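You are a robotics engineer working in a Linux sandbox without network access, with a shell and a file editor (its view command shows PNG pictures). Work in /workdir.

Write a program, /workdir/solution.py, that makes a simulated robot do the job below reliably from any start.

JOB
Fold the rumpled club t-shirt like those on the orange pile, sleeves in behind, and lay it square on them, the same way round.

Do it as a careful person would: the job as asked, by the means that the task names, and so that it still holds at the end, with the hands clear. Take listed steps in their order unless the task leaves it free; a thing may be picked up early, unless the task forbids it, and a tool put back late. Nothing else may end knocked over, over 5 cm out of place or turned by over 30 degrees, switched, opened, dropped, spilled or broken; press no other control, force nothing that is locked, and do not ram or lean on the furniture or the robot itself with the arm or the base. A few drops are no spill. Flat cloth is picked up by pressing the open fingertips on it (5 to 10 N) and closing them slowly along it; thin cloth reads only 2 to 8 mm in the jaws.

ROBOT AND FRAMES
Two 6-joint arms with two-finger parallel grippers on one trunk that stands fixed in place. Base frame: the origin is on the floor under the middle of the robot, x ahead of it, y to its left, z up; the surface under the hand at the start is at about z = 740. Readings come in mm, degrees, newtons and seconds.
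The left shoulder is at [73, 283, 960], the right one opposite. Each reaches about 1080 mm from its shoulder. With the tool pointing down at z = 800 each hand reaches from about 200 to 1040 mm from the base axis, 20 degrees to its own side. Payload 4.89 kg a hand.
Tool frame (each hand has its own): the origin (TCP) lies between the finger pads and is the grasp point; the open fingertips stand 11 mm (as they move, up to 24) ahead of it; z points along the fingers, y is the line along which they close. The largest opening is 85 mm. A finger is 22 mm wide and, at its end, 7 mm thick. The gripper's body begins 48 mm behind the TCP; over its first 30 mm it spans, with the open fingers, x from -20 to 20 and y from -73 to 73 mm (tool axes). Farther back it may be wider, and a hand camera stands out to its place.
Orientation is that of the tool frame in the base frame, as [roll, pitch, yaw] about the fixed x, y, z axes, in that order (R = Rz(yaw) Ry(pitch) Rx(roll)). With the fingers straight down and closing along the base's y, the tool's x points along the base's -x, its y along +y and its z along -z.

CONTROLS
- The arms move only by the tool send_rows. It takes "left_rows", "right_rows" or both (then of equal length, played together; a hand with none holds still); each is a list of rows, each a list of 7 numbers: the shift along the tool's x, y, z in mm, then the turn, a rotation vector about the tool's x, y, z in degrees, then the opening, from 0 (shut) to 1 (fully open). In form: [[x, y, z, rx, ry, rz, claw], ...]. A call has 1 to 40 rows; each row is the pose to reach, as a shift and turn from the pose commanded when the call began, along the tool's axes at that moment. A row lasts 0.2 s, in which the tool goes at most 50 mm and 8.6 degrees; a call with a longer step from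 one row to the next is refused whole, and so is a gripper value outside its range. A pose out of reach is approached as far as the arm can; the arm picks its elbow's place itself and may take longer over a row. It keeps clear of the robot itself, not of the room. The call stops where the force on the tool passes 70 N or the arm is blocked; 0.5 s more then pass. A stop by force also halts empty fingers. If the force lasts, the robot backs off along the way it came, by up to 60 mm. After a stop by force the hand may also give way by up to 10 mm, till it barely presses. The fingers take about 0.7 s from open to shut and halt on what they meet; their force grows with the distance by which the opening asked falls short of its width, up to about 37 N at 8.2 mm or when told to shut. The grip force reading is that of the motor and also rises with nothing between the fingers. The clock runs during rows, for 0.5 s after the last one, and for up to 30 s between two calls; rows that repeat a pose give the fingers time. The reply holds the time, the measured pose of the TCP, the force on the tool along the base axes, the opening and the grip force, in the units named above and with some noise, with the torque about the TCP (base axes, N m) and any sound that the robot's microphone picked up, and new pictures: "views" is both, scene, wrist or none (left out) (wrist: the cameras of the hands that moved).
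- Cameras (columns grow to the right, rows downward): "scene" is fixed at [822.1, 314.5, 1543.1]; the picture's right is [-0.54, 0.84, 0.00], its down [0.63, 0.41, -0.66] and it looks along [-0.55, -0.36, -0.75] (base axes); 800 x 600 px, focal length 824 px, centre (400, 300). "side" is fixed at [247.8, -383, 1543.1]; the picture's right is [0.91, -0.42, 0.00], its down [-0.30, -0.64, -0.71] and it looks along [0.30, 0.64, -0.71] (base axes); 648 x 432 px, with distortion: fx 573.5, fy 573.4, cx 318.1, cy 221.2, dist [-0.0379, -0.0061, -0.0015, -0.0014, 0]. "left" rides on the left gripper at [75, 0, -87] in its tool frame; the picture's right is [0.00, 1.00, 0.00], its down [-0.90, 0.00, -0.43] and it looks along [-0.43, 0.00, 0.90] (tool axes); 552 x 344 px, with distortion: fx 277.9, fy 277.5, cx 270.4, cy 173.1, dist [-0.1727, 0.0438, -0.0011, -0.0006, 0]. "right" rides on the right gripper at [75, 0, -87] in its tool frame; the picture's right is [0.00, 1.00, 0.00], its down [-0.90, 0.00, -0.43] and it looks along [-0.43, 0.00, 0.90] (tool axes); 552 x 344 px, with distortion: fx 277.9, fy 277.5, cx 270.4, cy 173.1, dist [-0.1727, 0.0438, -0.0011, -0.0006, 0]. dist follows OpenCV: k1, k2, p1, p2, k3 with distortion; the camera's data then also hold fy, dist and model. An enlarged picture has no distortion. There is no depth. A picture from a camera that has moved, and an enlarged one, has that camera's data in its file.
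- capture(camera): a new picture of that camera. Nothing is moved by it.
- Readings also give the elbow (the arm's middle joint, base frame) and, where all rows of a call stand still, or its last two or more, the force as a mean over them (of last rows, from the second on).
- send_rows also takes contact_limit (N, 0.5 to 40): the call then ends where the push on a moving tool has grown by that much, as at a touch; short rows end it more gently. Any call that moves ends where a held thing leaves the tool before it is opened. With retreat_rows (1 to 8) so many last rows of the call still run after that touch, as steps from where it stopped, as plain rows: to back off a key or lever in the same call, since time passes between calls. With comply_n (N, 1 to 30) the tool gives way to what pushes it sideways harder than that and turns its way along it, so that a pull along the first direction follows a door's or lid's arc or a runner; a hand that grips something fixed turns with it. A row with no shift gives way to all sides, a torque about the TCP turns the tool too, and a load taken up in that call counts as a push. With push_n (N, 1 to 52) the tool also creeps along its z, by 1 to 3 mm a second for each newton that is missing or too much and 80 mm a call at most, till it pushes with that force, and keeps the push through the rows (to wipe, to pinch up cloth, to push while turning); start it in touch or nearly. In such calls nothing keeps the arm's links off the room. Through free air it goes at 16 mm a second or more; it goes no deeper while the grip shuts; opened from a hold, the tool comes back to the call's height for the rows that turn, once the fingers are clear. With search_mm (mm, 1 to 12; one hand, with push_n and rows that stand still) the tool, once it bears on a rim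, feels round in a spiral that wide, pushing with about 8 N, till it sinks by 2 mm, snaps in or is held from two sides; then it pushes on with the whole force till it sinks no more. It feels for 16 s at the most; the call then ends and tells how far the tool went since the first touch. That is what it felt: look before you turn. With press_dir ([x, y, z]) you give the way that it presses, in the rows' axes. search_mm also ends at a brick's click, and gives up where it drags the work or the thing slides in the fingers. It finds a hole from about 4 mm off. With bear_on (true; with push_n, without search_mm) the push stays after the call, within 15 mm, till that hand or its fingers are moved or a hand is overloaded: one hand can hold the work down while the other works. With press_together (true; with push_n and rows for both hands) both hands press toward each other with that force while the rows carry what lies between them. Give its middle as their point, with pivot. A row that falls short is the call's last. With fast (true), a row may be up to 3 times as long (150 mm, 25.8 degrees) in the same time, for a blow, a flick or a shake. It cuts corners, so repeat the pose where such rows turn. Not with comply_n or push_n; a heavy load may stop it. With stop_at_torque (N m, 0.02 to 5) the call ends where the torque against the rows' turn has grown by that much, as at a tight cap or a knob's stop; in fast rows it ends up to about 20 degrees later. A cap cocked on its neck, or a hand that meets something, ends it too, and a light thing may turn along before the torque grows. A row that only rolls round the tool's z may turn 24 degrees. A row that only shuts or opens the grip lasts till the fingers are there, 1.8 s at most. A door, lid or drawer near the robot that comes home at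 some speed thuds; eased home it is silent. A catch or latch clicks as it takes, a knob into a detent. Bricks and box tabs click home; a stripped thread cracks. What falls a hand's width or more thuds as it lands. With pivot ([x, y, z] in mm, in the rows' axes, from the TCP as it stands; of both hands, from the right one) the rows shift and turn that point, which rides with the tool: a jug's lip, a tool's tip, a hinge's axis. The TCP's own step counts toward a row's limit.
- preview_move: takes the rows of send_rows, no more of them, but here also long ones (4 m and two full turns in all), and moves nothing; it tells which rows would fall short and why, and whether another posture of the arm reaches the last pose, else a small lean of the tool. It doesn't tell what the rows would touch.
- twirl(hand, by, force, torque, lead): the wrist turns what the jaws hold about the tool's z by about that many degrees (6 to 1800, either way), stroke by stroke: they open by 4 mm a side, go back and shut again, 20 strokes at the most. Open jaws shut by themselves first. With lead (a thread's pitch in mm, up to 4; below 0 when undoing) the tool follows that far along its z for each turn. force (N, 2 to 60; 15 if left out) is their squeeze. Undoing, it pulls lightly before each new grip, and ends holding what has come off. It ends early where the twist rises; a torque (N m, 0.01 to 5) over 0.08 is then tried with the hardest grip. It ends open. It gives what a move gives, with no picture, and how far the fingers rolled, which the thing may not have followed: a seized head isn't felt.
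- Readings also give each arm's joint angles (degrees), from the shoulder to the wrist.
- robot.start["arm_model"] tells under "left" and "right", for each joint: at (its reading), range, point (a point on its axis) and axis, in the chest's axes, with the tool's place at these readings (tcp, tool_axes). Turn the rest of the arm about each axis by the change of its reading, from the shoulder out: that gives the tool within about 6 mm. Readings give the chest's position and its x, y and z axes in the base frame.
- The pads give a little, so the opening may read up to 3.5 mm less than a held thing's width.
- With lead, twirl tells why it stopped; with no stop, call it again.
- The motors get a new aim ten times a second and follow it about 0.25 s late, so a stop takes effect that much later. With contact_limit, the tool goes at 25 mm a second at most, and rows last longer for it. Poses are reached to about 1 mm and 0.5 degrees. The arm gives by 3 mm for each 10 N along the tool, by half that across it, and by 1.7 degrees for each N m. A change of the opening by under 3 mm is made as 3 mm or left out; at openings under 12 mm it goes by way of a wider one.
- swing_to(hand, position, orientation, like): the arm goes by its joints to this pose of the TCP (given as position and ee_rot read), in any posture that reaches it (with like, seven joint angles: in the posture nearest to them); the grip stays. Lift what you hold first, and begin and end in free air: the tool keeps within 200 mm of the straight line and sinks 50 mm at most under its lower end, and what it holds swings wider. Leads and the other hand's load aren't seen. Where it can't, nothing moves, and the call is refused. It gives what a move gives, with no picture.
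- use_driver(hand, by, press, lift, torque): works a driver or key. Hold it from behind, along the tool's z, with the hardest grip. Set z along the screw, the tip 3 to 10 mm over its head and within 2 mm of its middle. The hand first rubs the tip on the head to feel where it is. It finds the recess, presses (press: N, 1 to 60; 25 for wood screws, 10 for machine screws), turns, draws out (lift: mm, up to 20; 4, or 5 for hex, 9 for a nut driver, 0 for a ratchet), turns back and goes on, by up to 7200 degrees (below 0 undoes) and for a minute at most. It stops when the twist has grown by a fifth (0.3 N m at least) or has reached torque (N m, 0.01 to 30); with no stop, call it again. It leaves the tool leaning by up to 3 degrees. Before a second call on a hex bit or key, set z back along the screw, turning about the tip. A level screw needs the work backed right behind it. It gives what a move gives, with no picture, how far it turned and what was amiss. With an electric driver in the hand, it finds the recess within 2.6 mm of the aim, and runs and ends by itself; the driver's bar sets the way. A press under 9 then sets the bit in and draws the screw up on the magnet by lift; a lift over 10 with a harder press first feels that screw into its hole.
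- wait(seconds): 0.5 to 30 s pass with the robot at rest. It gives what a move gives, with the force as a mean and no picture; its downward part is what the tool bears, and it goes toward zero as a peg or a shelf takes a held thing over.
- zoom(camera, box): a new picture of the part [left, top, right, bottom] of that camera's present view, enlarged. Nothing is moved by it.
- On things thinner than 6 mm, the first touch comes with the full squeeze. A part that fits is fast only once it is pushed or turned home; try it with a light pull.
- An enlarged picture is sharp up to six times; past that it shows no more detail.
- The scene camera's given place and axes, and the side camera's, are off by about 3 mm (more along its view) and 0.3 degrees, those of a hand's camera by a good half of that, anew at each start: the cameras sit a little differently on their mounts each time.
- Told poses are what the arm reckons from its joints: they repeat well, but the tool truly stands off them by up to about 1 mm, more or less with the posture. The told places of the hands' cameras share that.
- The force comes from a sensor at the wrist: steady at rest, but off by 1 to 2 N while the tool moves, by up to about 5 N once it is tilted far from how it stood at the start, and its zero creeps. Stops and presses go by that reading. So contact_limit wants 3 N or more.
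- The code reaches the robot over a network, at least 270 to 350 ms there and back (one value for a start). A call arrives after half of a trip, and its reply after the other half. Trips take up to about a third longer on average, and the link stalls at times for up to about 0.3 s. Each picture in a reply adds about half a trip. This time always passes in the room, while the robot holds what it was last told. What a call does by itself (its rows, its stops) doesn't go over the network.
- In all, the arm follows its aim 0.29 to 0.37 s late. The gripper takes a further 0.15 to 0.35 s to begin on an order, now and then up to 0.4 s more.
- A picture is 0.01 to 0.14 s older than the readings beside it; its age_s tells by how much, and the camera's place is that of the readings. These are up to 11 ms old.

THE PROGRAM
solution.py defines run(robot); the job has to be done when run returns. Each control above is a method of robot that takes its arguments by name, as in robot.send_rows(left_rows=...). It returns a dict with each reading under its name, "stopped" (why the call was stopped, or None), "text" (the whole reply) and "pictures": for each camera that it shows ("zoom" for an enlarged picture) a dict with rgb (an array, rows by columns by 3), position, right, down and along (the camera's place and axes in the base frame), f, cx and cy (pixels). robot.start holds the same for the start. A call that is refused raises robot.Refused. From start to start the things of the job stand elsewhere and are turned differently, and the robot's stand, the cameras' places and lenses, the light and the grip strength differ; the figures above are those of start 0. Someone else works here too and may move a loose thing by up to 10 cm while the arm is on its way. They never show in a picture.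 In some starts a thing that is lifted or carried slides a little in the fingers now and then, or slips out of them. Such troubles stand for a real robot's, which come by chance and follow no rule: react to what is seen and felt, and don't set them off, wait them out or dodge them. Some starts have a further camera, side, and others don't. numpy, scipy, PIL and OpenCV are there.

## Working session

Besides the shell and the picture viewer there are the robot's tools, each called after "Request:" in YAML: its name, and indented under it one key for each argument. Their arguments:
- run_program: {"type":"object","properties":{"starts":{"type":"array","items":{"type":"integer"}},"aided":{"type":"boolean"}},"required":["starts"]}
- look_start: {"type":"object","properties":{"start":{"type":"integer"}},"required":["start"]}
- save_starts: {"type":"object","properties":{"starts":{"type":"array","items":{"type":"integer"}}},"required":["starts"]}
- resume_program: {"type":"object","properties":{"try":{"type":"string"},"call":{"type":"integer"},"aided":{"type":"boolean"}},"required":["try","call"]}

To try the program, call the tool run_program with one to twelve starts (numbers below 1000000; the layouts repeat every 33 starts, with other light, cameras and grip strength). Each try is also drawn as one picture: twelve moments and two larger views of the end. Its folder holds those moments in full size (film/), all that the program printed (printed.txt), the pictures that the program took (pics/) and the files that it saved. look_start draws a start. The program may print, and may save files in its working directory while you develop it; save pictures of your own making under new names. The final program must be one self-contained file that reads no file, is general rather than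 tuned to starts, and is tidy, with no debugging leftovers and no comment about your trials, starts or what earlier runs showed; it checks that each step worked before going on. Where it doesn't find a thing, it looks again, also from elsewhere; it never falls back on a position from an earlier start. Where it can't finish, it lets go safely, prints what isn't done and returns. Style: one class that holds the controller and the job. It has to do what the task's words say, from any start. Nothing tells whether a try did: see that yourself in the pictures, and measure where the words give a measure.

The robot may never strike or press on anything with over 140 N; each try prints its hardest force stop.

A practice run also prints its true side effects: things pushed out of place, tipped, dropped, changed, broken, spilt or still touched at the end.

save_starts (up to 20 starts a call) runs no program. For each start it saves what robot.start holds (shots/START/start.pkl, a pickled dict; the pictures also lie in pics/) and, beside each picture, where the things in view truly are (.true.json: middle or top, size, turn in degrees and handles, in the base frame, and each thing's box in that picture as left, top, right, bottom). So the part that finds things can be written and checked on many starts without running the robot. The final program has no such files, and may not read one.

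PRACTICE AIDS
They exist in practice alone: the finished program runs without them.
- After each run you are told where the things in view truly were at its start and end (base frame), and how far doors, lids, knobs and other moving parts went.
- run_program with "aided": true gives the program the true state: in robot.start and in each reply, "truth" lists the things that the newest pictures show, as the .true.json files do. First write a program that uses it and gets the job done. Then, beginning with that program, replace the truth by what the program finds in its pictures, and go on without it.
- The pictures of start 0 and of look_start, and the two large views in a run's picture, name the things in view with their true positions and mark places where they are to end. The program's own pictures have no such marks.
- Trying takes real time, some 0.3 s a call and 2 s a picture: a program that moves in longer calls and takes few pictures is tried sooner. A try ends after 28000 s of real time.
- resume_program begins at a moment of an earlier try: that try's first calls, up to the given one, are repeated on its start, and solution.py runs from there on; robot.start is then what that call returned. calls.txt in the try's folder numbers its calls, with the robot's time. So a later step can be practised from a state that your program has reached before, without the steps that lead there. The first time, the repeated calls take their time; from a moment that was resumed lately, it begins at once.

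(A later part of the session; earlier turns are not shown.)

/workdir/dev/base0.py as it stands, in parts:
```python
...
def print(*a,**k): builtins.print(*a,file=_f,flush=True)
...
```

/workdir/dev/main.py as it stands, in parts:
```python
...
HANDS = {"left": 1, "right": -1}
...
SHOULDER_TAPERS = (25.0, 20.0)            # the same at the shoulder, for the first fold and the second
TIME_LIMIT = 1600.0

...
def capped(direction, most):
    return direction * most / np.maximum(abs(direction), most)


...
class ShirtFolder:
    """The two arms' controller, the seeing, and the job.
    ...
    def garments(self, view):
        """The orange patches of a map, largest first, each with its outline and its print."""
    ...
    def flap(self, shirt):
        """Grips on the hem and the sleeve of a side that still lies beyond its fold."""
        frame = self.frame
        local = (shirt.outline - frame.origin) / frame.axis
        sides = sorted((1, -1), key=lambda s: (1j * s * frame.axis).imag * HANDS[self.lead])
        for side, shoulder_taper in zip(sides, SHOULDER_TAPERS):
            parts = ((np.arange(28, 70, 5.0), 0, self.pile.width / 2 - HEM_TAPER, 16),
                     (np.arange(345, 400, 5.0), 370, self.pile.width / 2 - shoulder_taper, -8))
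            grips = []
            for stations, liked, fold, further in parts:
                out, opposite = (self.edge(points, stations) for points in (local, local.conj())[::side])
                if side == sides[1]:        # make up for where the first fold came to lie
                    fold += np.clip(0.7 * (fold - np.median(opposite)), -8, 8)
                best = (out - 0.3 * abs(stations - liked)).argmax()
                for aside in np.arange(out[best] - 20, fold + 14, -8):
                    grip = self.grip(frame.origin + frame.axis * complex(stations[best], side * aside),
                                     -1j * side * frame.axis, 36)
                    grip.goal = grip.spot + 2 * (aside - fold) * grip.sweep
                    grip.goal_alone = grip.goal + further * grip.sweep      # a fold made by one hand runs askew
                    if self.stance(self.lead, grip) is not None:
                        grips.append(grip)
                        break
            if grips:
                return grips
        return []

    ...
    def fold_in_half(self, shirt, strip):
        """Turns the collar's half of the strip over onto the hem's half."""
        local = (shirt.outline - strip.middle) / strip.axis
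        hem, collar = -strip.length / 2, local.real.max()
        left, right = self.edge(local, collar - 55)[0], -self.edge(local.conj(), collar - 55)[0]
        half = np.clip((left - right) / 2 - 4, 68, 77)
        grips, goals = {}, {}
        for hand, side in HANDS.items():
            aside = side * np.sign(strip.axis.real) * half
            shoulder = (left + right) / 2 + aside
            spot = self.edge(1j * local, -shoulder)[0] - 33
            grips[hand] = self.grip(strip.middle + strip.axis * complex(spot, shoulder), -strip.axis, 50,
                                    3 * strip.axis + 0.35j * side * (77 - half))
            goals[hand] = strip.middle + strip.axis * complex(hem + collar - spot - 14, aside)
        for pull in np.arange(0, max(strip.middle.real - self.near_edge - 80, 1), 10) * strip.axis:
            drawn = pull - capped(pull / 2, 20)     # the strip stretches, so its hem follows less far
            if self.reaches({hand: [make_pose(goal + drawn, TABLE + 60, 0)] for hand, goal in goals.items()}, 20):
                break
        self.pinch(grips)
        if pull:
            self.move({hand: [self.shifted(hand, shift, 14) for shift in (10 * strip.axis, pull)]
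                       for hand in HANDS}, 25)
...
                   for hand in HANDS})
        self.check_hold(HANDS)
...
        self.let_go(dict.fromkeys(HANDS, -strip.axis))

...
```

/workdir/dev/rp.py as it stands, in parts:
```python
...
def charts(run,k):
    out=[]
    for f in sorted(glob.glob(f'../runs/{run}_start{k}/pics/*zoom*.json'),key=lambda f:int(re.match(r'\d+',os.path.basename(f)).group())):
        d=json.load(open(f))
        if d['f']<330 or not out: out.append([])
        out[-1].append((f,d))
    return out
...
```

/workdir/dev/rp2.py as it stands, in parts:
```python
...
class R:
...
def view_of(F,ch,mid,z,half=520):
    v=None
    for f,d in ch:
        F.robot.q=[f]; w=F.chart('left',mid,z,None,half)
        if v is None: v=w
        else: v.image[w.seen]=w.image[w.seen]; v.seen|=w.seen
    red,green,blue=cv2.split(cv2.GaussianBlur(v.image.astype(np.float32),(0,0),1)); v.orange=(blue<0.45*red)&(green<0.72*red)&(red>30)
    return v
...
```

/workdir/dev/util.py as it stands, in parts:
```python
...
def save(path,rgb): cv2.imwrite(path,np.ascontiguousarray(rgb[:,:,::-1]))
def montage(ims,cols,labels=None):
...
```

View /workdir/pics/b.png

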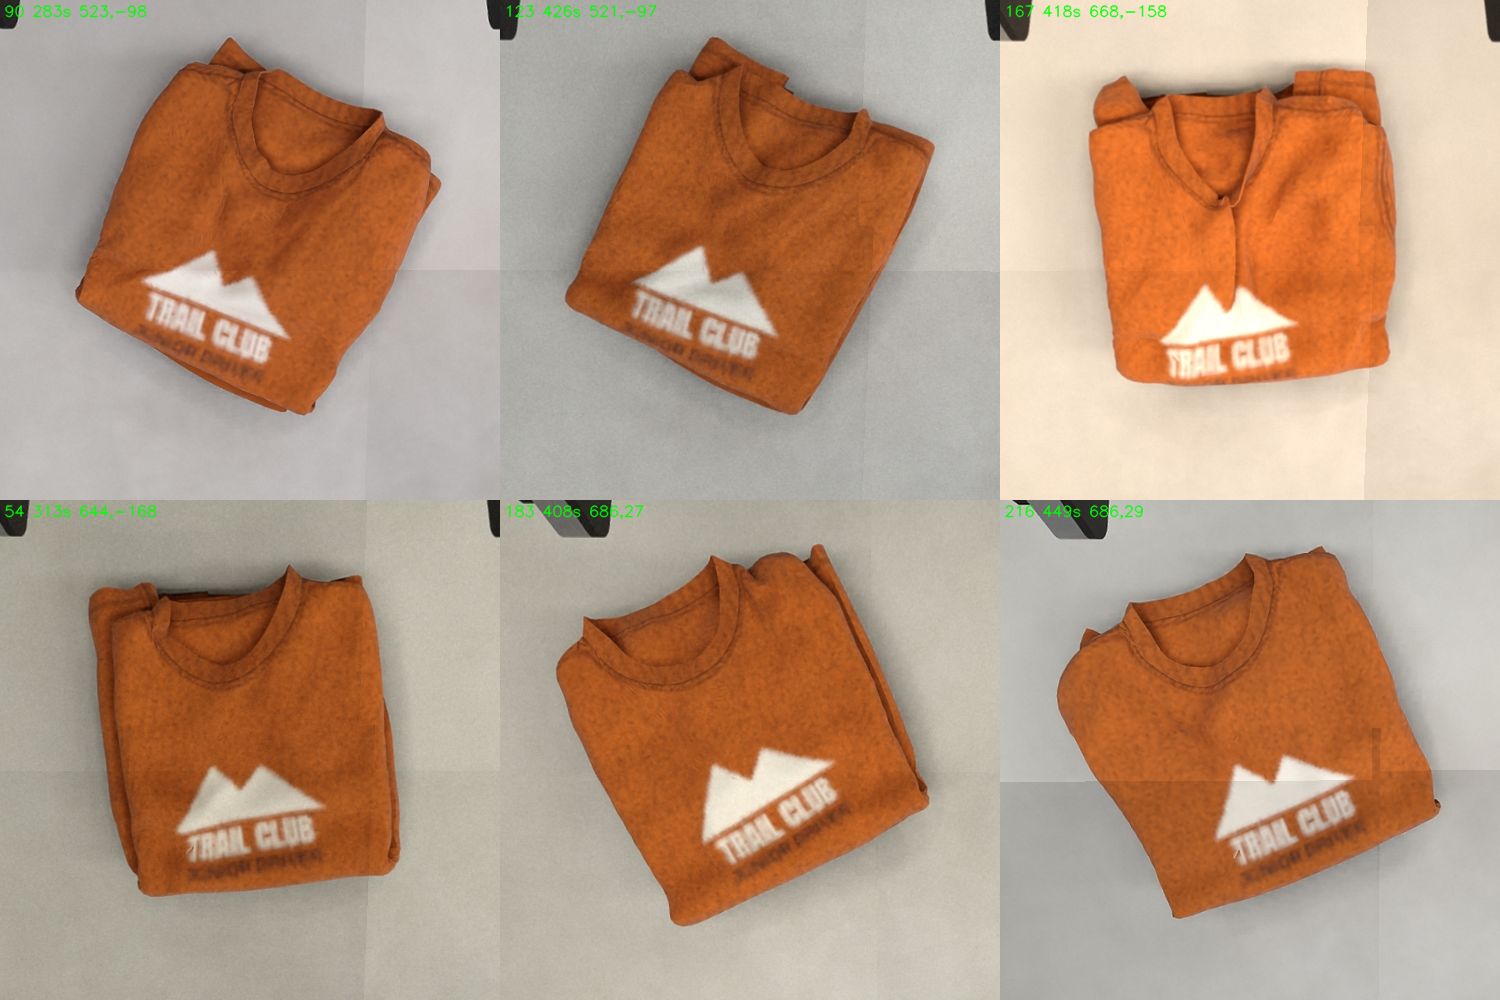

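View /workdir/pics/a.png

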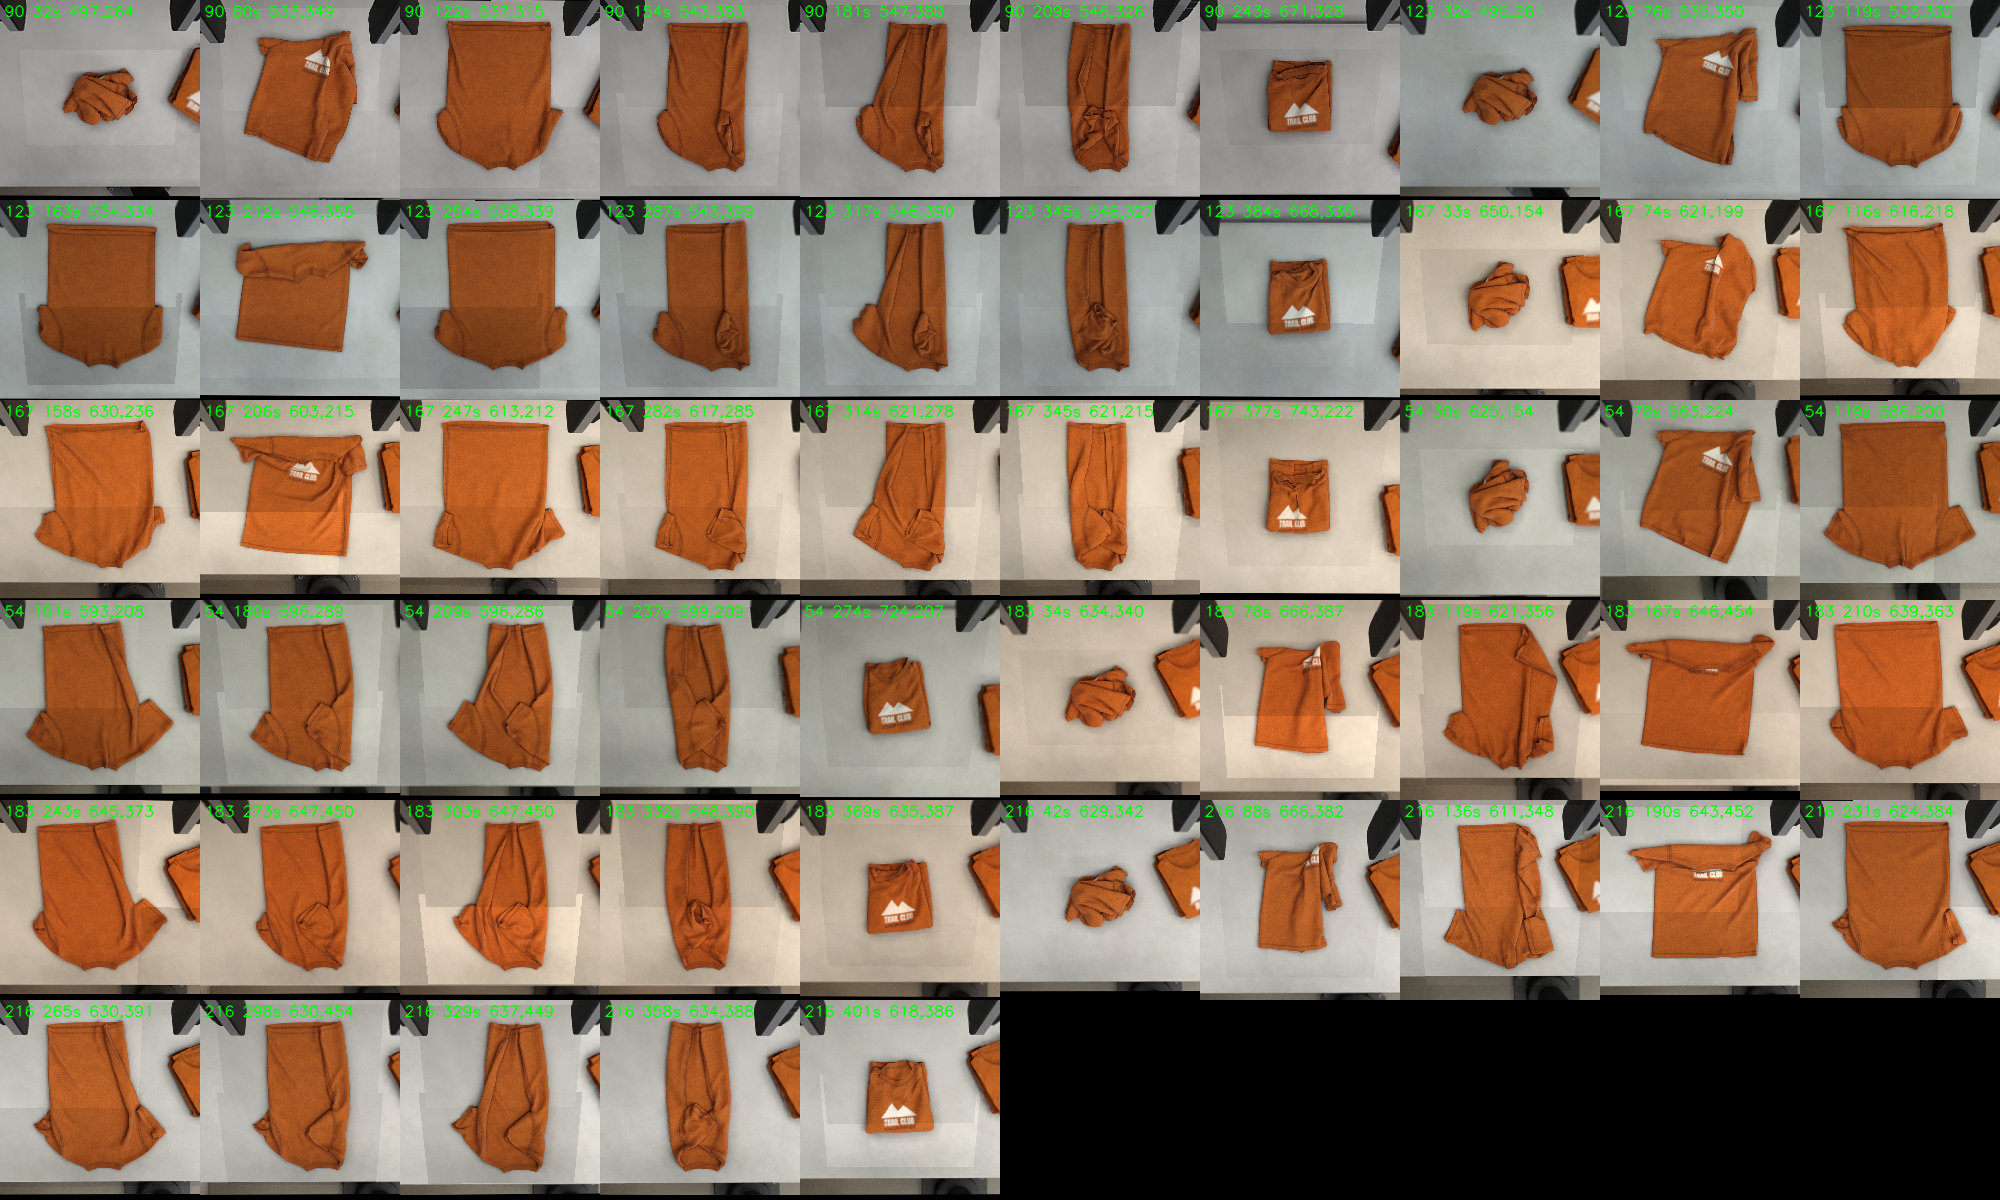

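```bash
cd /workdir/dev; tail -12 ../runs/031_start167/log.txt | cut -c1-160; ls ../runs/031_start167/*end*.png; python3 - <<'E'
from rp2 import *
F=ShirtFolder(R(2)); chs=charts('031',167); ims=[]
for c in chs[-3:]:
    m=682-155j; v=view_of(F,c,m,799,330); gs=F.garments(v)
    solid=v.orange
    print(len(c),np.round(c[0][1]['position']),[(g.area,len(g.white),g.logo,np.median(v.image[g.mask],axis=0),abs(g.outline-m).min()) for g in gs])
    o=v.image.copy(); o[v.orange]=o[v.orange]//2; ims+= [v.image[::-1,::-1].copy(),o[::-1,::-1].copy()]
save('../pics/a.png',montage(ims,4,['']*6))
E
```

```text
[316 386]   play 2   | l [646, 312, 791, -91, -3, 0] w55.6 g0 F[0, 0, 0] | r [644, 147, 792, 89, -3, 0] w55.2 g0 F[0, 1, -1]
[317 389]   play 3 {'contact_limit': 14}  | l [648, 313, 742, -91, -4, 0] w56.7 g3 F[1, 0, 10] | r [646, 147, 741, 90, -4, 0] w56.1 g2 F[1, -1, 7]
[318 393]   play 11 {'push_n': 6}  | l [673, 312, 750, -90, -3, 0] w6.3 g18 F[-3, -1, 7] | r [672, 148, 747, 90, -3, 0] w4.8 g36 F[-3, 1, 6]
[320 399]   play 24   | l [803, -62, 1041, -85, -11, 3] w6.1 g17 F[1, -1, 0] | r [820, -226, 1042, 95, -6, 0] w4.4 g36 F[0, 0, -2]
[322 403]   play 14   | l [581, -81, 790, -85, -7, 0] w6.3 g19 F[5, 0, 8] | r [593, -247, 789, 95, -7, 0] w4.4 g36 F[3, 1, 4]
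[323 405]   play 4   | l [579, -81, 789, -85, -6, -1] w42.4 g0 F[-1, -1, 1] | r [593, -247, 790, 96, -6, 0] w42.4 g0 F[0, 0, 0]
[325 406]   play 2   | l [569, -82, 870, -85, 0, 0] w42.4 g0 F[0, -1, 0] | r [582, -248, 870, 96, 0, 0] w42.4 g0 F[0, 0, -1]
[327 410]   play 13   | r [571, -156, 1130, 0, 14, 0] w84.8 g0 F[-2, 0, 0] | l [441, 421, 1051, 0, 0, 0] w85.3 g0 F[0, -1, 0]
[334 415]   play 4   | r [710, -157, 1130, 0, 14, 0] w84.8 g0 F[-1, 1, 0] | l [440, 420, 1051, 0, 0, 0] w85.3 g0 F[0, 0, 0]
[339 415] print height None
[344 415] EVENT square False
[344 415] END False [{'name': 'orange t-shirt', 'centre': [679.0, -152.0, 797.0], 'top_z': 832.0, 'own_corners': [[789.0, -52.0, 773.0], [809.0, -212.0, 782.0],
../runs/031_start167/v14_end.png
../runs/031_start167/v15_end.png
../runs/031_start167/v16_end.png
5 [ 526. -156. 1256.] [(np.int64(47634), 4098, np.complex128(606.0043923865301-138.61664226451927j), array([224., 112.,  45.]), np.float64(97.96734767288568))]
5 [ 665. -157. 1256.] [(np.int64(42715), 0, None, array([217., 108.,  43.]), np.float64(41.655287661938964))]
5 [ 665. -157. 1256.] [(np.int64(42711), 0, None, array([222., 111.,  45.]), np.float64(41.61687255221455))]
```

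View /workdir/pics/a.png

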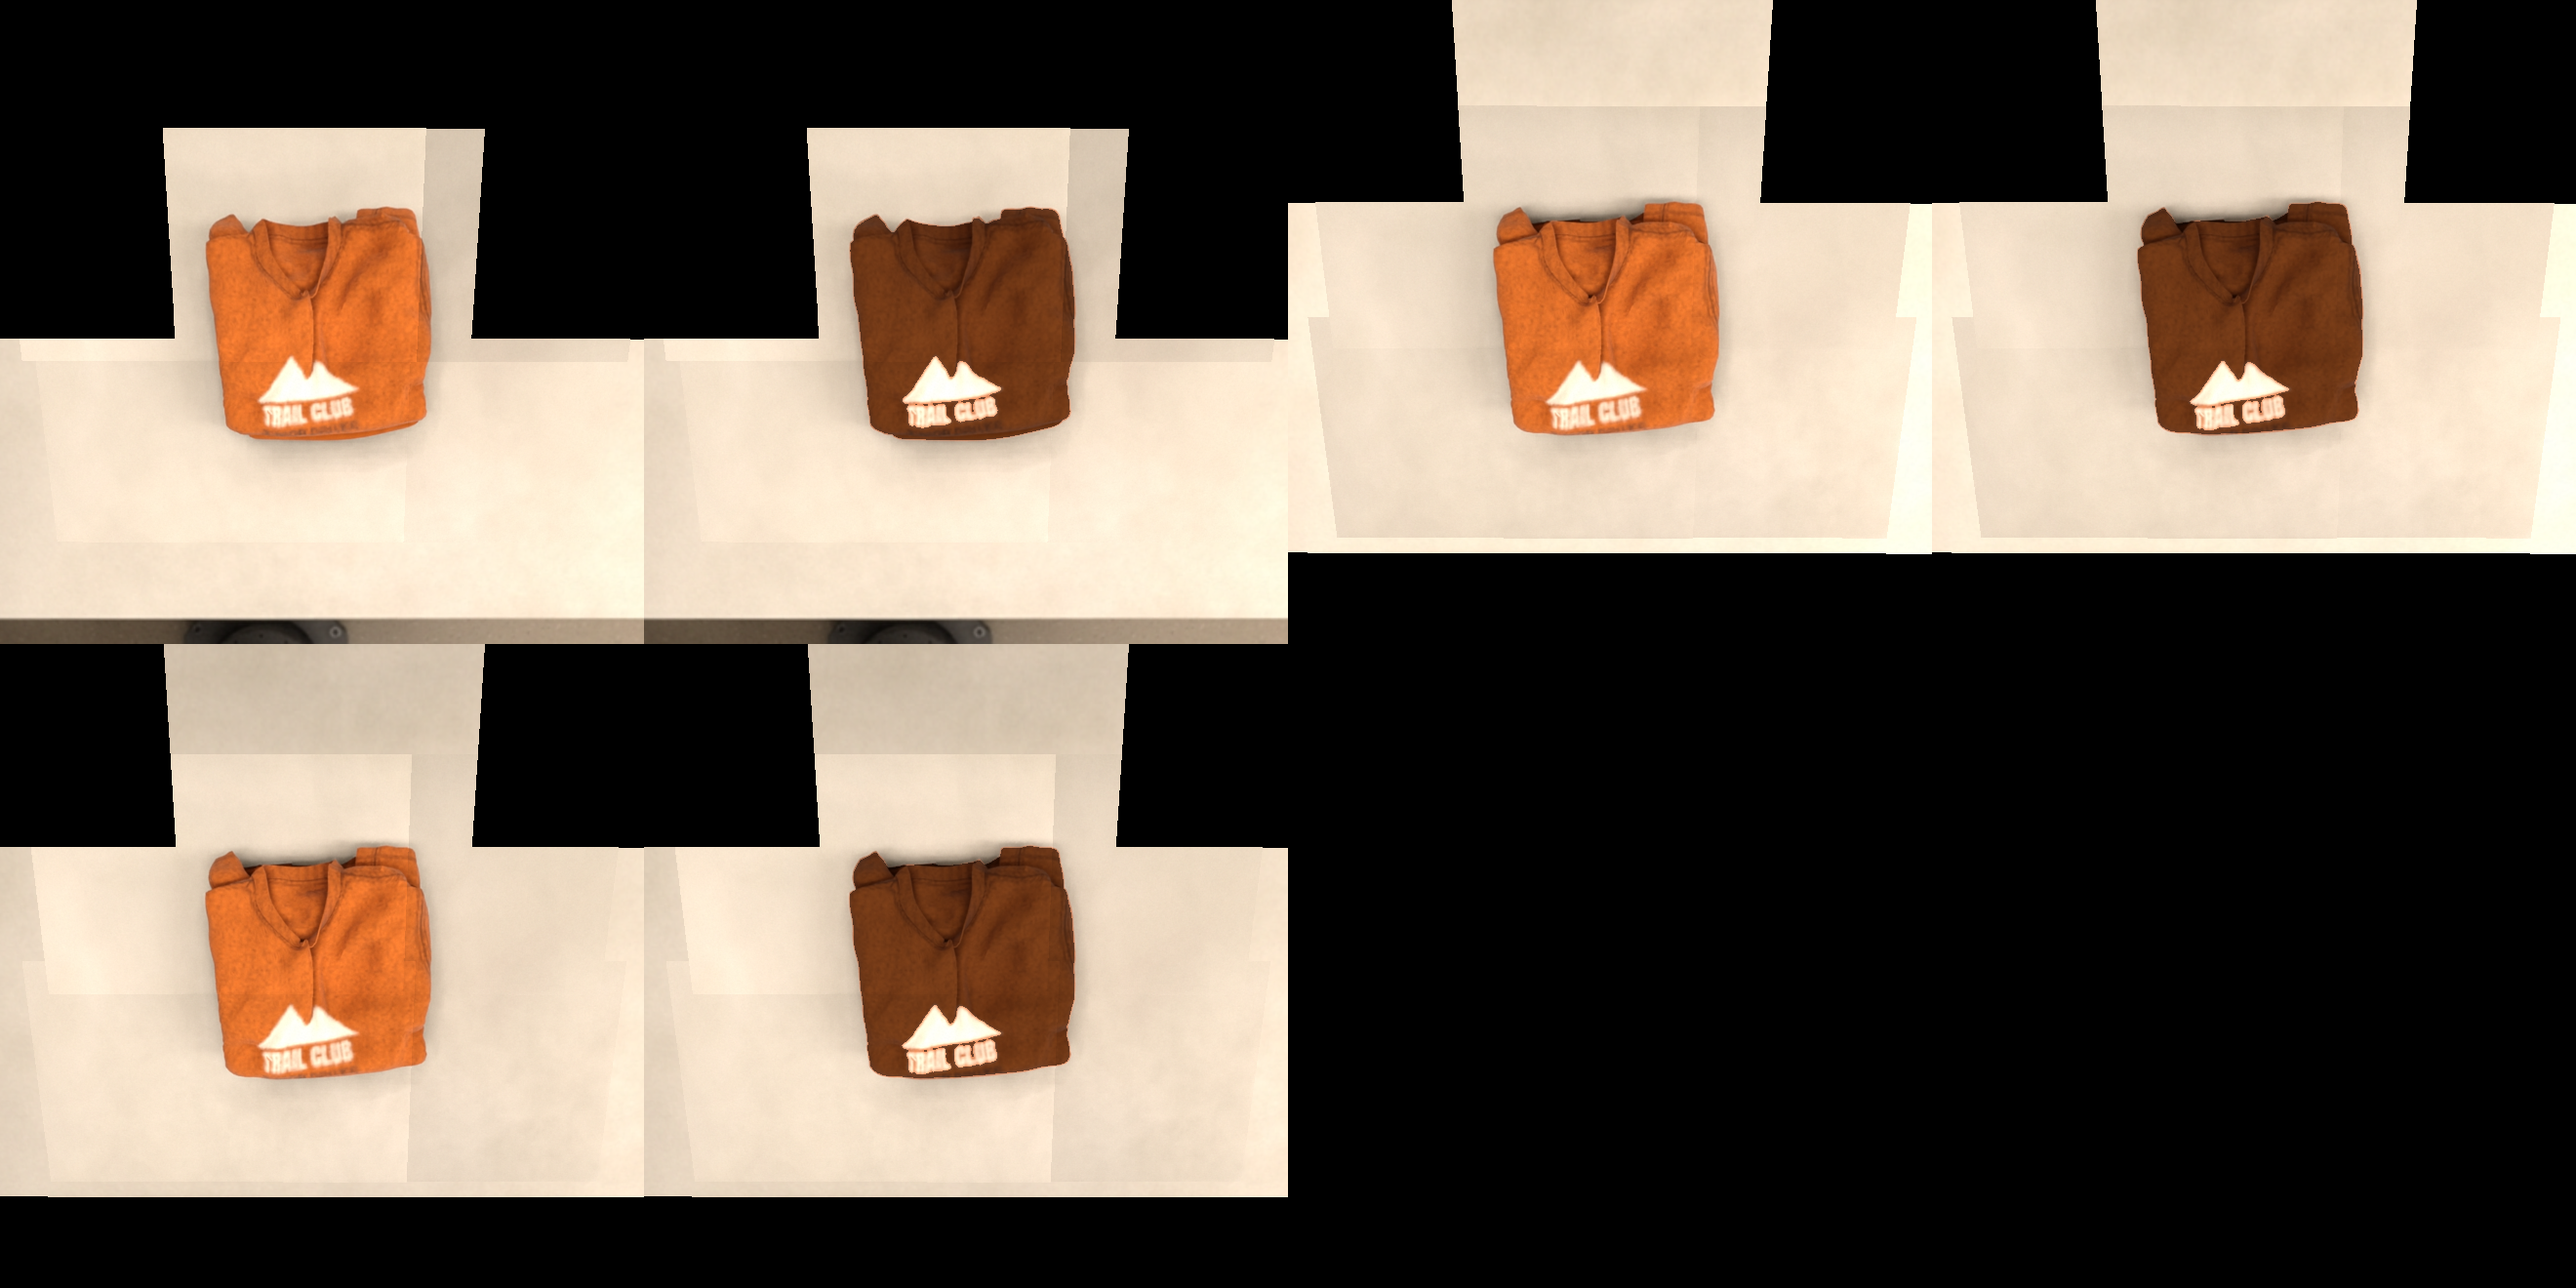

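```bash
cd /workdir/dev; python3 - <<'E'
s=open('main.py').read()
def rep(a,b):
    global s
    assert s.count(a)==1,a
    s=s.replace(a,b)
rep("shoulder_taper, -8))","shoulder_taper, 0))")
rep("""        grips, goals = {}, {}
        for hand, side in HANDS.items():
            aside""","""        past_hem = 22 if self.tries["flap"] > 2 else 14     # sides folded by one hand lie slacker
        grips, goals = {}, {}
        for hand, side in HANDS.items():
            aside""")
rep("collar - spot - 14, aside","collar - spot - past_hem, aside")
rep("capped(pull / 2, 20)","capped(pull / 2, 14)")
rep("TIME_LIMIT = 1600.0","TIME_LIMIT = 1250.0")
open('main.py','w').write(s)
import random,glob
used={int(d.split('start')[1]) for d in glob.glob('../runs/*_start*')}
r=random.SystemRandom(); out=[]
while len(out)<9:
    k=r.randrange(1000,100000)
    if k not in used and k%33 not in [o%33 for o in out]+[32]: out.append(k)
print(out,[k%33 for k in out], 65 in used)
E
awk 'length>120' main.py; python3 mock.py 32 24 2 18 15 21 0 26 30| grep -v "lies folded"; FAIL=1 python3 mock.py 32 | tail -1; cp main.py main_v9.py; cp main.py ../solution.py; python3 -m pyflakes main.py 2>&1 | head; diff main_v8.py main.py
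```

```text
[73381, 91398, 56854, 88992, 86142, 41032, 58975, 69446, 37977] [22, 21, 28, 24, 12, 13, 4, 14, 27] False
32 place (300+60j) t 235 previews 62 lean 30 ['toss 730', 'hem 787', 'flap lr 3', 'flap lr 3', 'half 666', 'stack']
   camera low left 781 [327. 421. 764.]
   camera low left 781 [352. 421. 764.]
   camera low left 781 [762. 407. 786.]
24 place (300+346j) t 286 previews 71 lean 33 ['toss 730', 'hem 787', 'flap l 3', 'flap l 3', 'flap l 3', 'flap l 3', 'half 666', 'stack']
2 place (392+234j) t 283 previews 68 lean 30 ['toss 822', 'hem 879', 'flap l 3', 'flap l 3', 'flap l 3', 'flap l 3', 'half 759', 'stack']
18 place (394+402j) t 288 previews 71 lean 35 ['toss 824', 'hem 881', 'flap l 3', 'flap l 3', 'flap l 3', 'flap l 3', 'half 634', 'stack']
15 place (493+366j) t 312 previews 75 lean 35 ['toss 893', 'hem 920', 'drag 60', 'flap l 3', 'flap l 3', 'flap l 3', 'flap l 3', 'half 694', 'stack']
21 place (347+215j) t 282 previews 68 lean 30 ['toss 777', 'hem 834', 'flap l 3', 'flap l 3', 'flap l 3', 'flap l 3', 'half 714', 'stack']
0 place (300+134j) t 229 previews 62 lean 30 ['toss 730', 'hem 787', 'flap lr 3', 'flap lr 3', 'half 666', 'stack']
26 place (346+60j) t 287 previews 72 lean 68 ['toss 776', 'hem 833', 'flap l 3', 'flap l 3', 'flap l 3', 'flap l 3', 'half 712', 'stack']
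30 place (300+60j) t 235 previews 65 lean 35 ['toss 730', 'hem 787', 'flap lr 3', 'flap lr 3', 'half 666', 'stack']
32 place (300+60j) t 474 previews 127 lean 30 ['toss 730', 'hem 787', 'flap lr 3', 'flap lr 3', 'half 666', 'stack', 'draw r (470+10j)', 'toss 730', 'hem 787', 'flap lr 3', 'flap lr 3', 'half 666', 'stack']
python3.13: No module named pyflakes
31c31
< TIME_LIMIT = 1600.0
---
> TIME_LIMIT = 1250.0
358c358,360
<         return make_pose(complex(*self.shoulder[hand][:2]) + 380, 1050, 0, 0j, OPEN)
---
>         x, y, _ = self.shoulder[hand]
>         aside = min(abs(y), self.side_wall - 115) if hand == self.lead else abs(y)
>         return make_pose(complex(x + 380, HANDS[hand] * aside), 1050, 0, 0j, OPEN)
717c719
<         for margin, back in [(40, 0), (30, 0)] + [(22, back) for back in range(0, 200, 10)]:
---
>         for margin, back in [(40, 0), (30, 0), *product([22], (0, -20, -40, -70, *range(10, 200, 10)))]:
719c721,722
<             if self.can_follow(self.abreast([(start, HANG, 1, 0)] + self.lay_stops(start, length), half, yaws)):
---
>             leeway = self.lay_stops(start - 15, length)[0]      # here one hand comes nearest to the other arm
>             if self.can_follow(self.abreast([(start, HANG, 1, 0), leeway, *self.lay_stops(start, length)], half, yaws)):
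725a729
>         half = min(half, 95 + half / 2)     # a wide hold gets slack, as the hands wind cloth up when they turn
873c877
<                      (np.arange(345, 400, 5.0), 370, self.pile.width / 2 - shoulder_taper, -8))
---
>                      (np.arange(345, 400, 5.0), 370, self.pile.width / 2 - shoulder_taper, 0))
929a934
>         past_hem = 22 if self.tries["flap"] > 2 else 14     # sides folded by one hand lie slacker
937c942
<             goals[hand] = strip.middle + strip.axis * complex(hem + collar - spot - 14, aside)
---
>             goals[hand] = strip.middle + strip.axis * complex(hem + collar - spot - past_hem, aside)
939c944,945
<             if self.reaches({hand: [make_pose(goal + pull, TABLE + 60, 0)] for hand, goal in goals.items()}, 2):
---
>             drawn = pull - capped(pull / 2, 14)     # the strip stretches, so its hem follows less far
>             if self.reaches({hand: [make_pose(goal + drawn, TABLE + 60, 0)] for hand, goal in goals.items()}, 20):
945c951
<         self.move({hand: self.flip(self.pose(hand), goals[hand] + pull, -10 * strip.axis, TABLE + 22, 0.6, 18)
---
>         self.move({hand: self.flip(self.pose(hand), goals[hand] + drawn, -10 * strip.axis, TABLE + 22, 0.6, 18)
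948c954
<         self.whereabouts = strip.middle + pull - strip.axis * strip.length / 4
---
>         self.whereabouts = strip.middle + drawn - strip.axis * strip.length / 4
```

Request:
run_program:
  starts: [65,73381,91398,56854,88992,86142,41032,58975,69446,37977]

```text
start 65: the program ran to its end; ended at 382 s after 305 calls; force stops 0; side effects: none; picture: runs/032_start65/film.png
truly, at the start (base frame, mm): orange t-shirt middle [499.0, -201.0, 770.0], its own corners (two of the hem, then the upper outer ends) [[427.0, -164.0, 742.0], [481.0, -226.0, 745.0], [468.0, -282.0, 741.0], [464.0, -102.0, 741.0]], the middle of its top edge [589.0, -246.0, 749.0], 18% lying open; folded orange t-shirt middle [488.0, -471.0, 771.0], turned -81.0 degrees; folded orange t-shirt middle [499.0, -459.0, 750.0], turned -84.0 degrees
truly, at the end (base frame, mm): orange t-shirt middle [543.0, 39.0, 763.0], its own corners (two of the hem, then the upper outer ends) [[625.0, 14.0, 742.0], [455.0, 86.0, 763.0], [592.0, 201.0, 753.0], [493.0, -68.0, 749.0]], the middle of its top edge [543.0, 146.0, 742.0], 25% lying open; folded orange t-shirt middle [488.0, -471.0, 771.0], turned -81.0 degrees; folded orange t-shirt middle [499.0, -459.0, 750.0], turned -84.0 degrees
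Trying again: a hand cannot reach its goal.
Trying again: a hand cannot reach its goal.
Trying again: a hand cannot reach its goal.
Trying again: a hand cannot reach its goal.
Trying again: a hand cannot reach its goal.
Trying again: a hand cannot reach its goal.
Trying again: a hand cannot reach its goal.
Trying again: a hand cannot reach its goal.
Trying again: a hand cannot reach its goal.
Not done: the shirt is not folded neatly on the pile (a hand cannot reach its goal).

start 73381: the program ran to its end; ended at 285 s after 228 calls; force stops 0; side effects: none; picture: runs/032_start73381/film.png
truly, at the start (base frame, mm): orange t-shirt middle [545.0, -89.0, 770.0], its own corners (two of the hem, then the upper outer ends) [[471.0, -60.0, 742.0], [531.0, -117.0, 745.0], [523.0, -173.0, 741.0], [501.0, 6.0, 741.0]], the middle of its top edge [640.0, -126.0, 749.0], 18% lying open; folded orange t-shirt middle [493.0, -428.0, 771.0], turned -95.0 degrees; folded orange t-shirt middle [502.0, -429.0, 750.0], turned -97.0 degrees
truly, at the end (base frame, mm): orange t-shirt middle [493.0, -428.0, 795.0], its own corners (two of the hem, then the upper outer ends) [[623.0, -394.0, 790.0], [603.0, -463.0, 794.0], [550.0, -382.0, 795.0], [509.0, -488.0, 796.0]], the middle of its top edge [601.0, -439.0, 789.0], 25% lying open; folded orange t-shirt middle [492.0, -428.0, 771.0], turned -95.0 degrees; folded orange t-shirt middle [502.0, -429.0, 750.0], turned -97.0 degrees
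The shirt lies folded on the pile.

start 91398: the program ran to its end; ended at 316 s after 246 calls; force stops 0; side effects: none; picture: runs/032_start91398/film.png
truly, at the start (base frame, mm): orange t-shirt middle [640.0, 163.0, 770.0], its own corners (two of the hem, then the upper outer ends) [[561.0, 151.0, 742.0], [641.0, 132.0, 745.0], [663.0, 80.0, 741.0], [554.0, 223.0, 741.0]], the middle of its top edge [740.0, 180.0, 749.0], 18% lying open; folded orange t-shirt middle [658.0, -165.0, 771.0], turned -85.0 degrees; folded orange t-shirt middle [670.0, -157.0, 750.0], turned -88.0 degrees
truly, at the end (base frame, mm): orange t-shirt middle [658.0, -174.0, 795.0], its own corners (two of the hem, then the upper outer ends) [[777.0, -115.0, 789.0], [776.0, -183.0, 787.0], [657.0, -190.0, 806.0], [680.0, -209.0, 801.0]], the middle of its top edge [772.0, -180.0, 790.0], 25% lying open; folded orange t-shirt middle [658.0, -165.0, 771.0], turned -85.0 degrees; folded orange t-shirt middle [670.0, -157.0, 750.0], turned -88.0 degrees
The shirt lies folded on the pile.

start 56854: the program ran to its end; ended at 312 s after 244 calls; force stops 0; side effects: none; picture: runs/032_start56854/film.png
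truly, at the start (base frame, mm): orange t-shirt middle [532.0, -25.0, 770.0], its own corners (two of the hem, then the upper outer ends) [[451.0, -20.0, 742.0], [526.0, -55.0, 745.0], [537.0, -111.0, 741.0], [460.0, 52.0, 741.0]], the middle of its top edge [633.0, -29.0, 749.0], 18% lying open; folded orange t-shirt middle [445.0, -462.0, 771.0], turned -109.0 degrees; folded orange t-shirt middle [454.0, -461.0, 750.0], turned -111.0 degrees
truly, at the end (base frame, mm): orange t-shirt middle [448.0, -464.0, 793.0], its own corners (two of the hem, then the upper outer ends) [[559.0, -470.0, 797.0], [537.0, -543.0, 783.0], [512.0, -421.0, 798.0], [458.0, -506.0, 791.0]], the middle of its top edge [567.0, -493.0, 792.0], 27% lying open; folded orange t-shirt middle [444.0, -462.0, 771.0], turned -109.0 degrees; folded orange t-shirt middle [454.0, -461.0, 750.0], turned -111.0 degrees
The shirt lies folded on the pile.

start 88992: the program ran to its end; ended at 1163 s after 910 calls; force stops 0; side effects: none; picture: runs/032_start88992/film.png
truly, at the start (base frame, mm): orange t-shirt middle [510.0, 255.0, 770.0], its own corners (two of the hem, then the upper outer ends) [[444.0, 301.0, 742.0], [489.0, 232.0, 745.0], [469.0, 179.0, 741.0], [489.0, 358.0, 741.0]], the middle of its top edge [594.0, 198.0, 749.0], 18% lying open; folded orange t-shirt middle [535.0, -96.0, 771.0], turned -118.0 degrees; folded orange t-shirt middle [545.0, -92.0, 750.0], turned -121.0 degrees
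truly, at the end (base frame, mm): orange t-shirt middle [534.0, -96.0, 795.0], its own corners (two of the hem, then the upper outer ends) [[619.0, -107.0, 804.0], [607.0, -176.0, 786.0], [583.0, -82.0, 791.0], [552.0, -144.0, 797.0]], the middle of its top edge [637.0, -150.0, 783.0], 27% lying open; folded orange t-shirt middle [535.0, -96.0, 771.0], turned -118.0 degrees; folded orange t-shirt middle [545.0, -92.0, 750.0], turned -121.0 degrees
The shirt lies folded on the pile.

start 86142: the program ran to its end; ended at 262 s after 213 calls; force stops 0; side effects: none; picture: runs/032_start86142/film.png
truly, at the start (base frame, mm): orange t-shirt middle [429.0, 67.0, 770.0], its own corners (two of the hem, then the upper outer ends) [[366.0, 118.0, 742.0], [407.0, 45.0, 745.0], [383.0, -6.0, 741.0], [414.0, 171.0, 741.0]], the middle of its top edge [509.0, 5.0, 749.0], 18% lying open; folded orange t-shirt middle [541.0, -295.0, 771.0], turned -88.0 degrees; folded orange t-shirt middle [550.0, -289.0, 750.0], turned -91.0 degrees
truly, at the end (base frame, mm): orange t-shirt middle [534.0, -292.0, 794.0], its own corners (two of the hem, then the upper outer ends) [[662.0, -236.0, 774.0], [631.0, -340.0, 800.0], [566.0, -266.0, 797.0], [565.0, -343.0, 795.0]], the middle of its top edge [646.0, -273.0, 785.0], 26% lying open; folded orange t-shirt middle [541.0, -295.0, 771.0], turned -88.0 degrees; folded orange t-shirt middle [550.0, -289.0, 750.0], turned -91.0 degrees
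The shirt lies folded on the pile.

start 41032: the program ran to its end; ended at 251 s after 211 calls; force stops 0; side effects: none; picture: runs/032_start41032/film.png
truly, at the start (base frame, mm): orange t-shirt middle [495.0, 17.0, 770.0], its own corners (two of the hem, then the upper outer ends) [[415.0, 26.0, 742.0], [488.0, -14.0, 745.0], [495.0, -70.0, 741.0], [427.0, 97.0, 741.0]], the middle of its top edge [596.0, 6.0, 749.0], 18% lying open; folded orange t-shirt middle [437.0, -286.0, 771.0], turned -100.0 degrees; folded orange t-shirt middle [447.0, -290.0, 750.0], turned -102.0 degrees
truly, at the end (base frame, mm): orange t-shirt middle [435.0, -284.0, 793.0], its own corners (two of the hem, then the upper outer ends) [[569.0, -266.0, 793.0], [546.0, -351.0, 792.0], [443.0, -253.0, 801.0], [423.0, -301.0, 786.0]], the middle of its top edge [556.0, -292.0, 793.0], 29% lying open; folded orange t-shirt middle [437.0, -286.0, 771.0], turned -100.0 degrees; folded orange t-shirt middle [447.0, -290.0, 750.0], turned -102.0 degrees
The shirt lies folded on the pile.

start 58975: the program ran to its end; ended at 829 s after 634 calls; force stops 1, the hardest at 70 N; side effects: none; picture: runs/032_start58975/film.png
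truly, at the start (base frame, mm): orange t-shirt middle [645.0, 58.0, 770.0], its own corners (two of the hem, then the upper outer ends) [[579.0, 104.0, 742.0], [624.0, 35.0, 745.0], [604.0, -18.0, 741.0], [623.0, 161.0, 741.0]], the middle of its top edge [729.0, 1.0, 749.0], 18% lying open; folded orange t-shirt middle [527.0, -395.0, 771.0], turned -82.0 degrees; folded orange t-shirt middle [539.0, -384.0, 750.0], turned -85.0 degrees
truly, at the end (base frame, mm): orange t-shirt middle [525.0, -395.0, 796.0], its own corners (two of the hem, then the upper outer ends) [[641.0, -356.0, 787.0], [654.0, -417.0, 785.0], [523.0, -368.0, 801.0], [510.0, -394.0, 790.0]], the middle of its top edge [634.0, -383.0, 796.0], 26% lying open; folded orange t-shirt middle [527.0, -395.0, 771.0], turned -82.0 degrees; folded orange t-shirt middle [539.0, -384.0, 750.0], turned -85.0 degrees
Trying again: stopped in row 10 (right hand): the force on the tool passed its limit at 70 N (the readings are from after the stop); the commanded pose is now the measured one.
The shirt lies folded on the pile.

start 69446: the program ran to its end; ended at 283 s after 215 calls; force stops 0; side effects: none; picture: runs/032_start69446/film.png
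truly, at the start (base frame, mm): orange t-shirt middle [614.0, 192.0, 770.0], its own corners (two of the hem, then the upper outer ends) [[542.0, 227.0, 742.0], [598.0, 166.0, 745.0], [586.0, 110.0, 741.0], [577.0, 290.0, 741.0]], the middle of its top edge [707.0, 149.0, 749.0], 18% lying open; folded orange t-shirt middle [671.0, -288.0, 771.0], turned -95.0 degrees; folded orange t-shirt middle [680.0, -290.0, 750.0], turned -97.0 degrees
truly, at the end (base frame, mm): orange t-shirt middle [667.0, -286.0, 795.0], its own corners (two of the hem, then the upper outer ends) [[797.0, -273.0, 790.0], [775.0, -342.0, 789.0], [708.0, -223.0, 802.0], [654.0, -304.0, 794.0]], the middle of its top edge [785.0, -291.0, 800.0], 26% lying open; folded orange t-shirt middle [671.0, -288.0, 771.0], turned -95.0 degrees; folded orange t-shirt middle [680.0, -290.0, 750.0], turned -97.0 degrees
The shirt lies folded on the pile.

start 37977: the program ran to its end; ended at 306 s after 246 calls; force stops 0; side effects: none; picture: runs/032_start37977/film.png
truly, at the start (base frame, mm): orange t-shirt middle [519.0, -19.0, 770.0], its own corners (two of the hem, then the upper outer ends) [[439.0, -9.0, 742.0], [511.0, -49.0, 745.0], [518.0, -106.0, 741.0], [452.0, 62.0, 741.0]], the middle of its top edge [619.0, -31.0, 749.0], 18% lying open; folded orange t-shirt middle [516.0, -412.0, 771.0], turned -96.0 degrees; folded orange t-shirt middle [525.0, -414.0, 750.0], turned -99.0 degrees
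truly, at the end (base frame, mm): orange t-shirt middle [513.0, -415.0, 794.0], its own corners (two of the hem, then the upper outer ends) [[605.0, -388.0, 804.0], [620.0, -473.0, 791.0], [536.0, -380.0, 803.0], [507.0, -409.0, 792.0]], the middle of its top edge [632.0, -429.0, 804.0], 27% lying open; folded orange t-shirt middle [516.0, -412.0, 771.0], turned -96.0 degrees; folded orange t-shirt middle [525.0, -414.0, 750.0], turned -99.0 degrees
The shirt lies folded on the pile.
```

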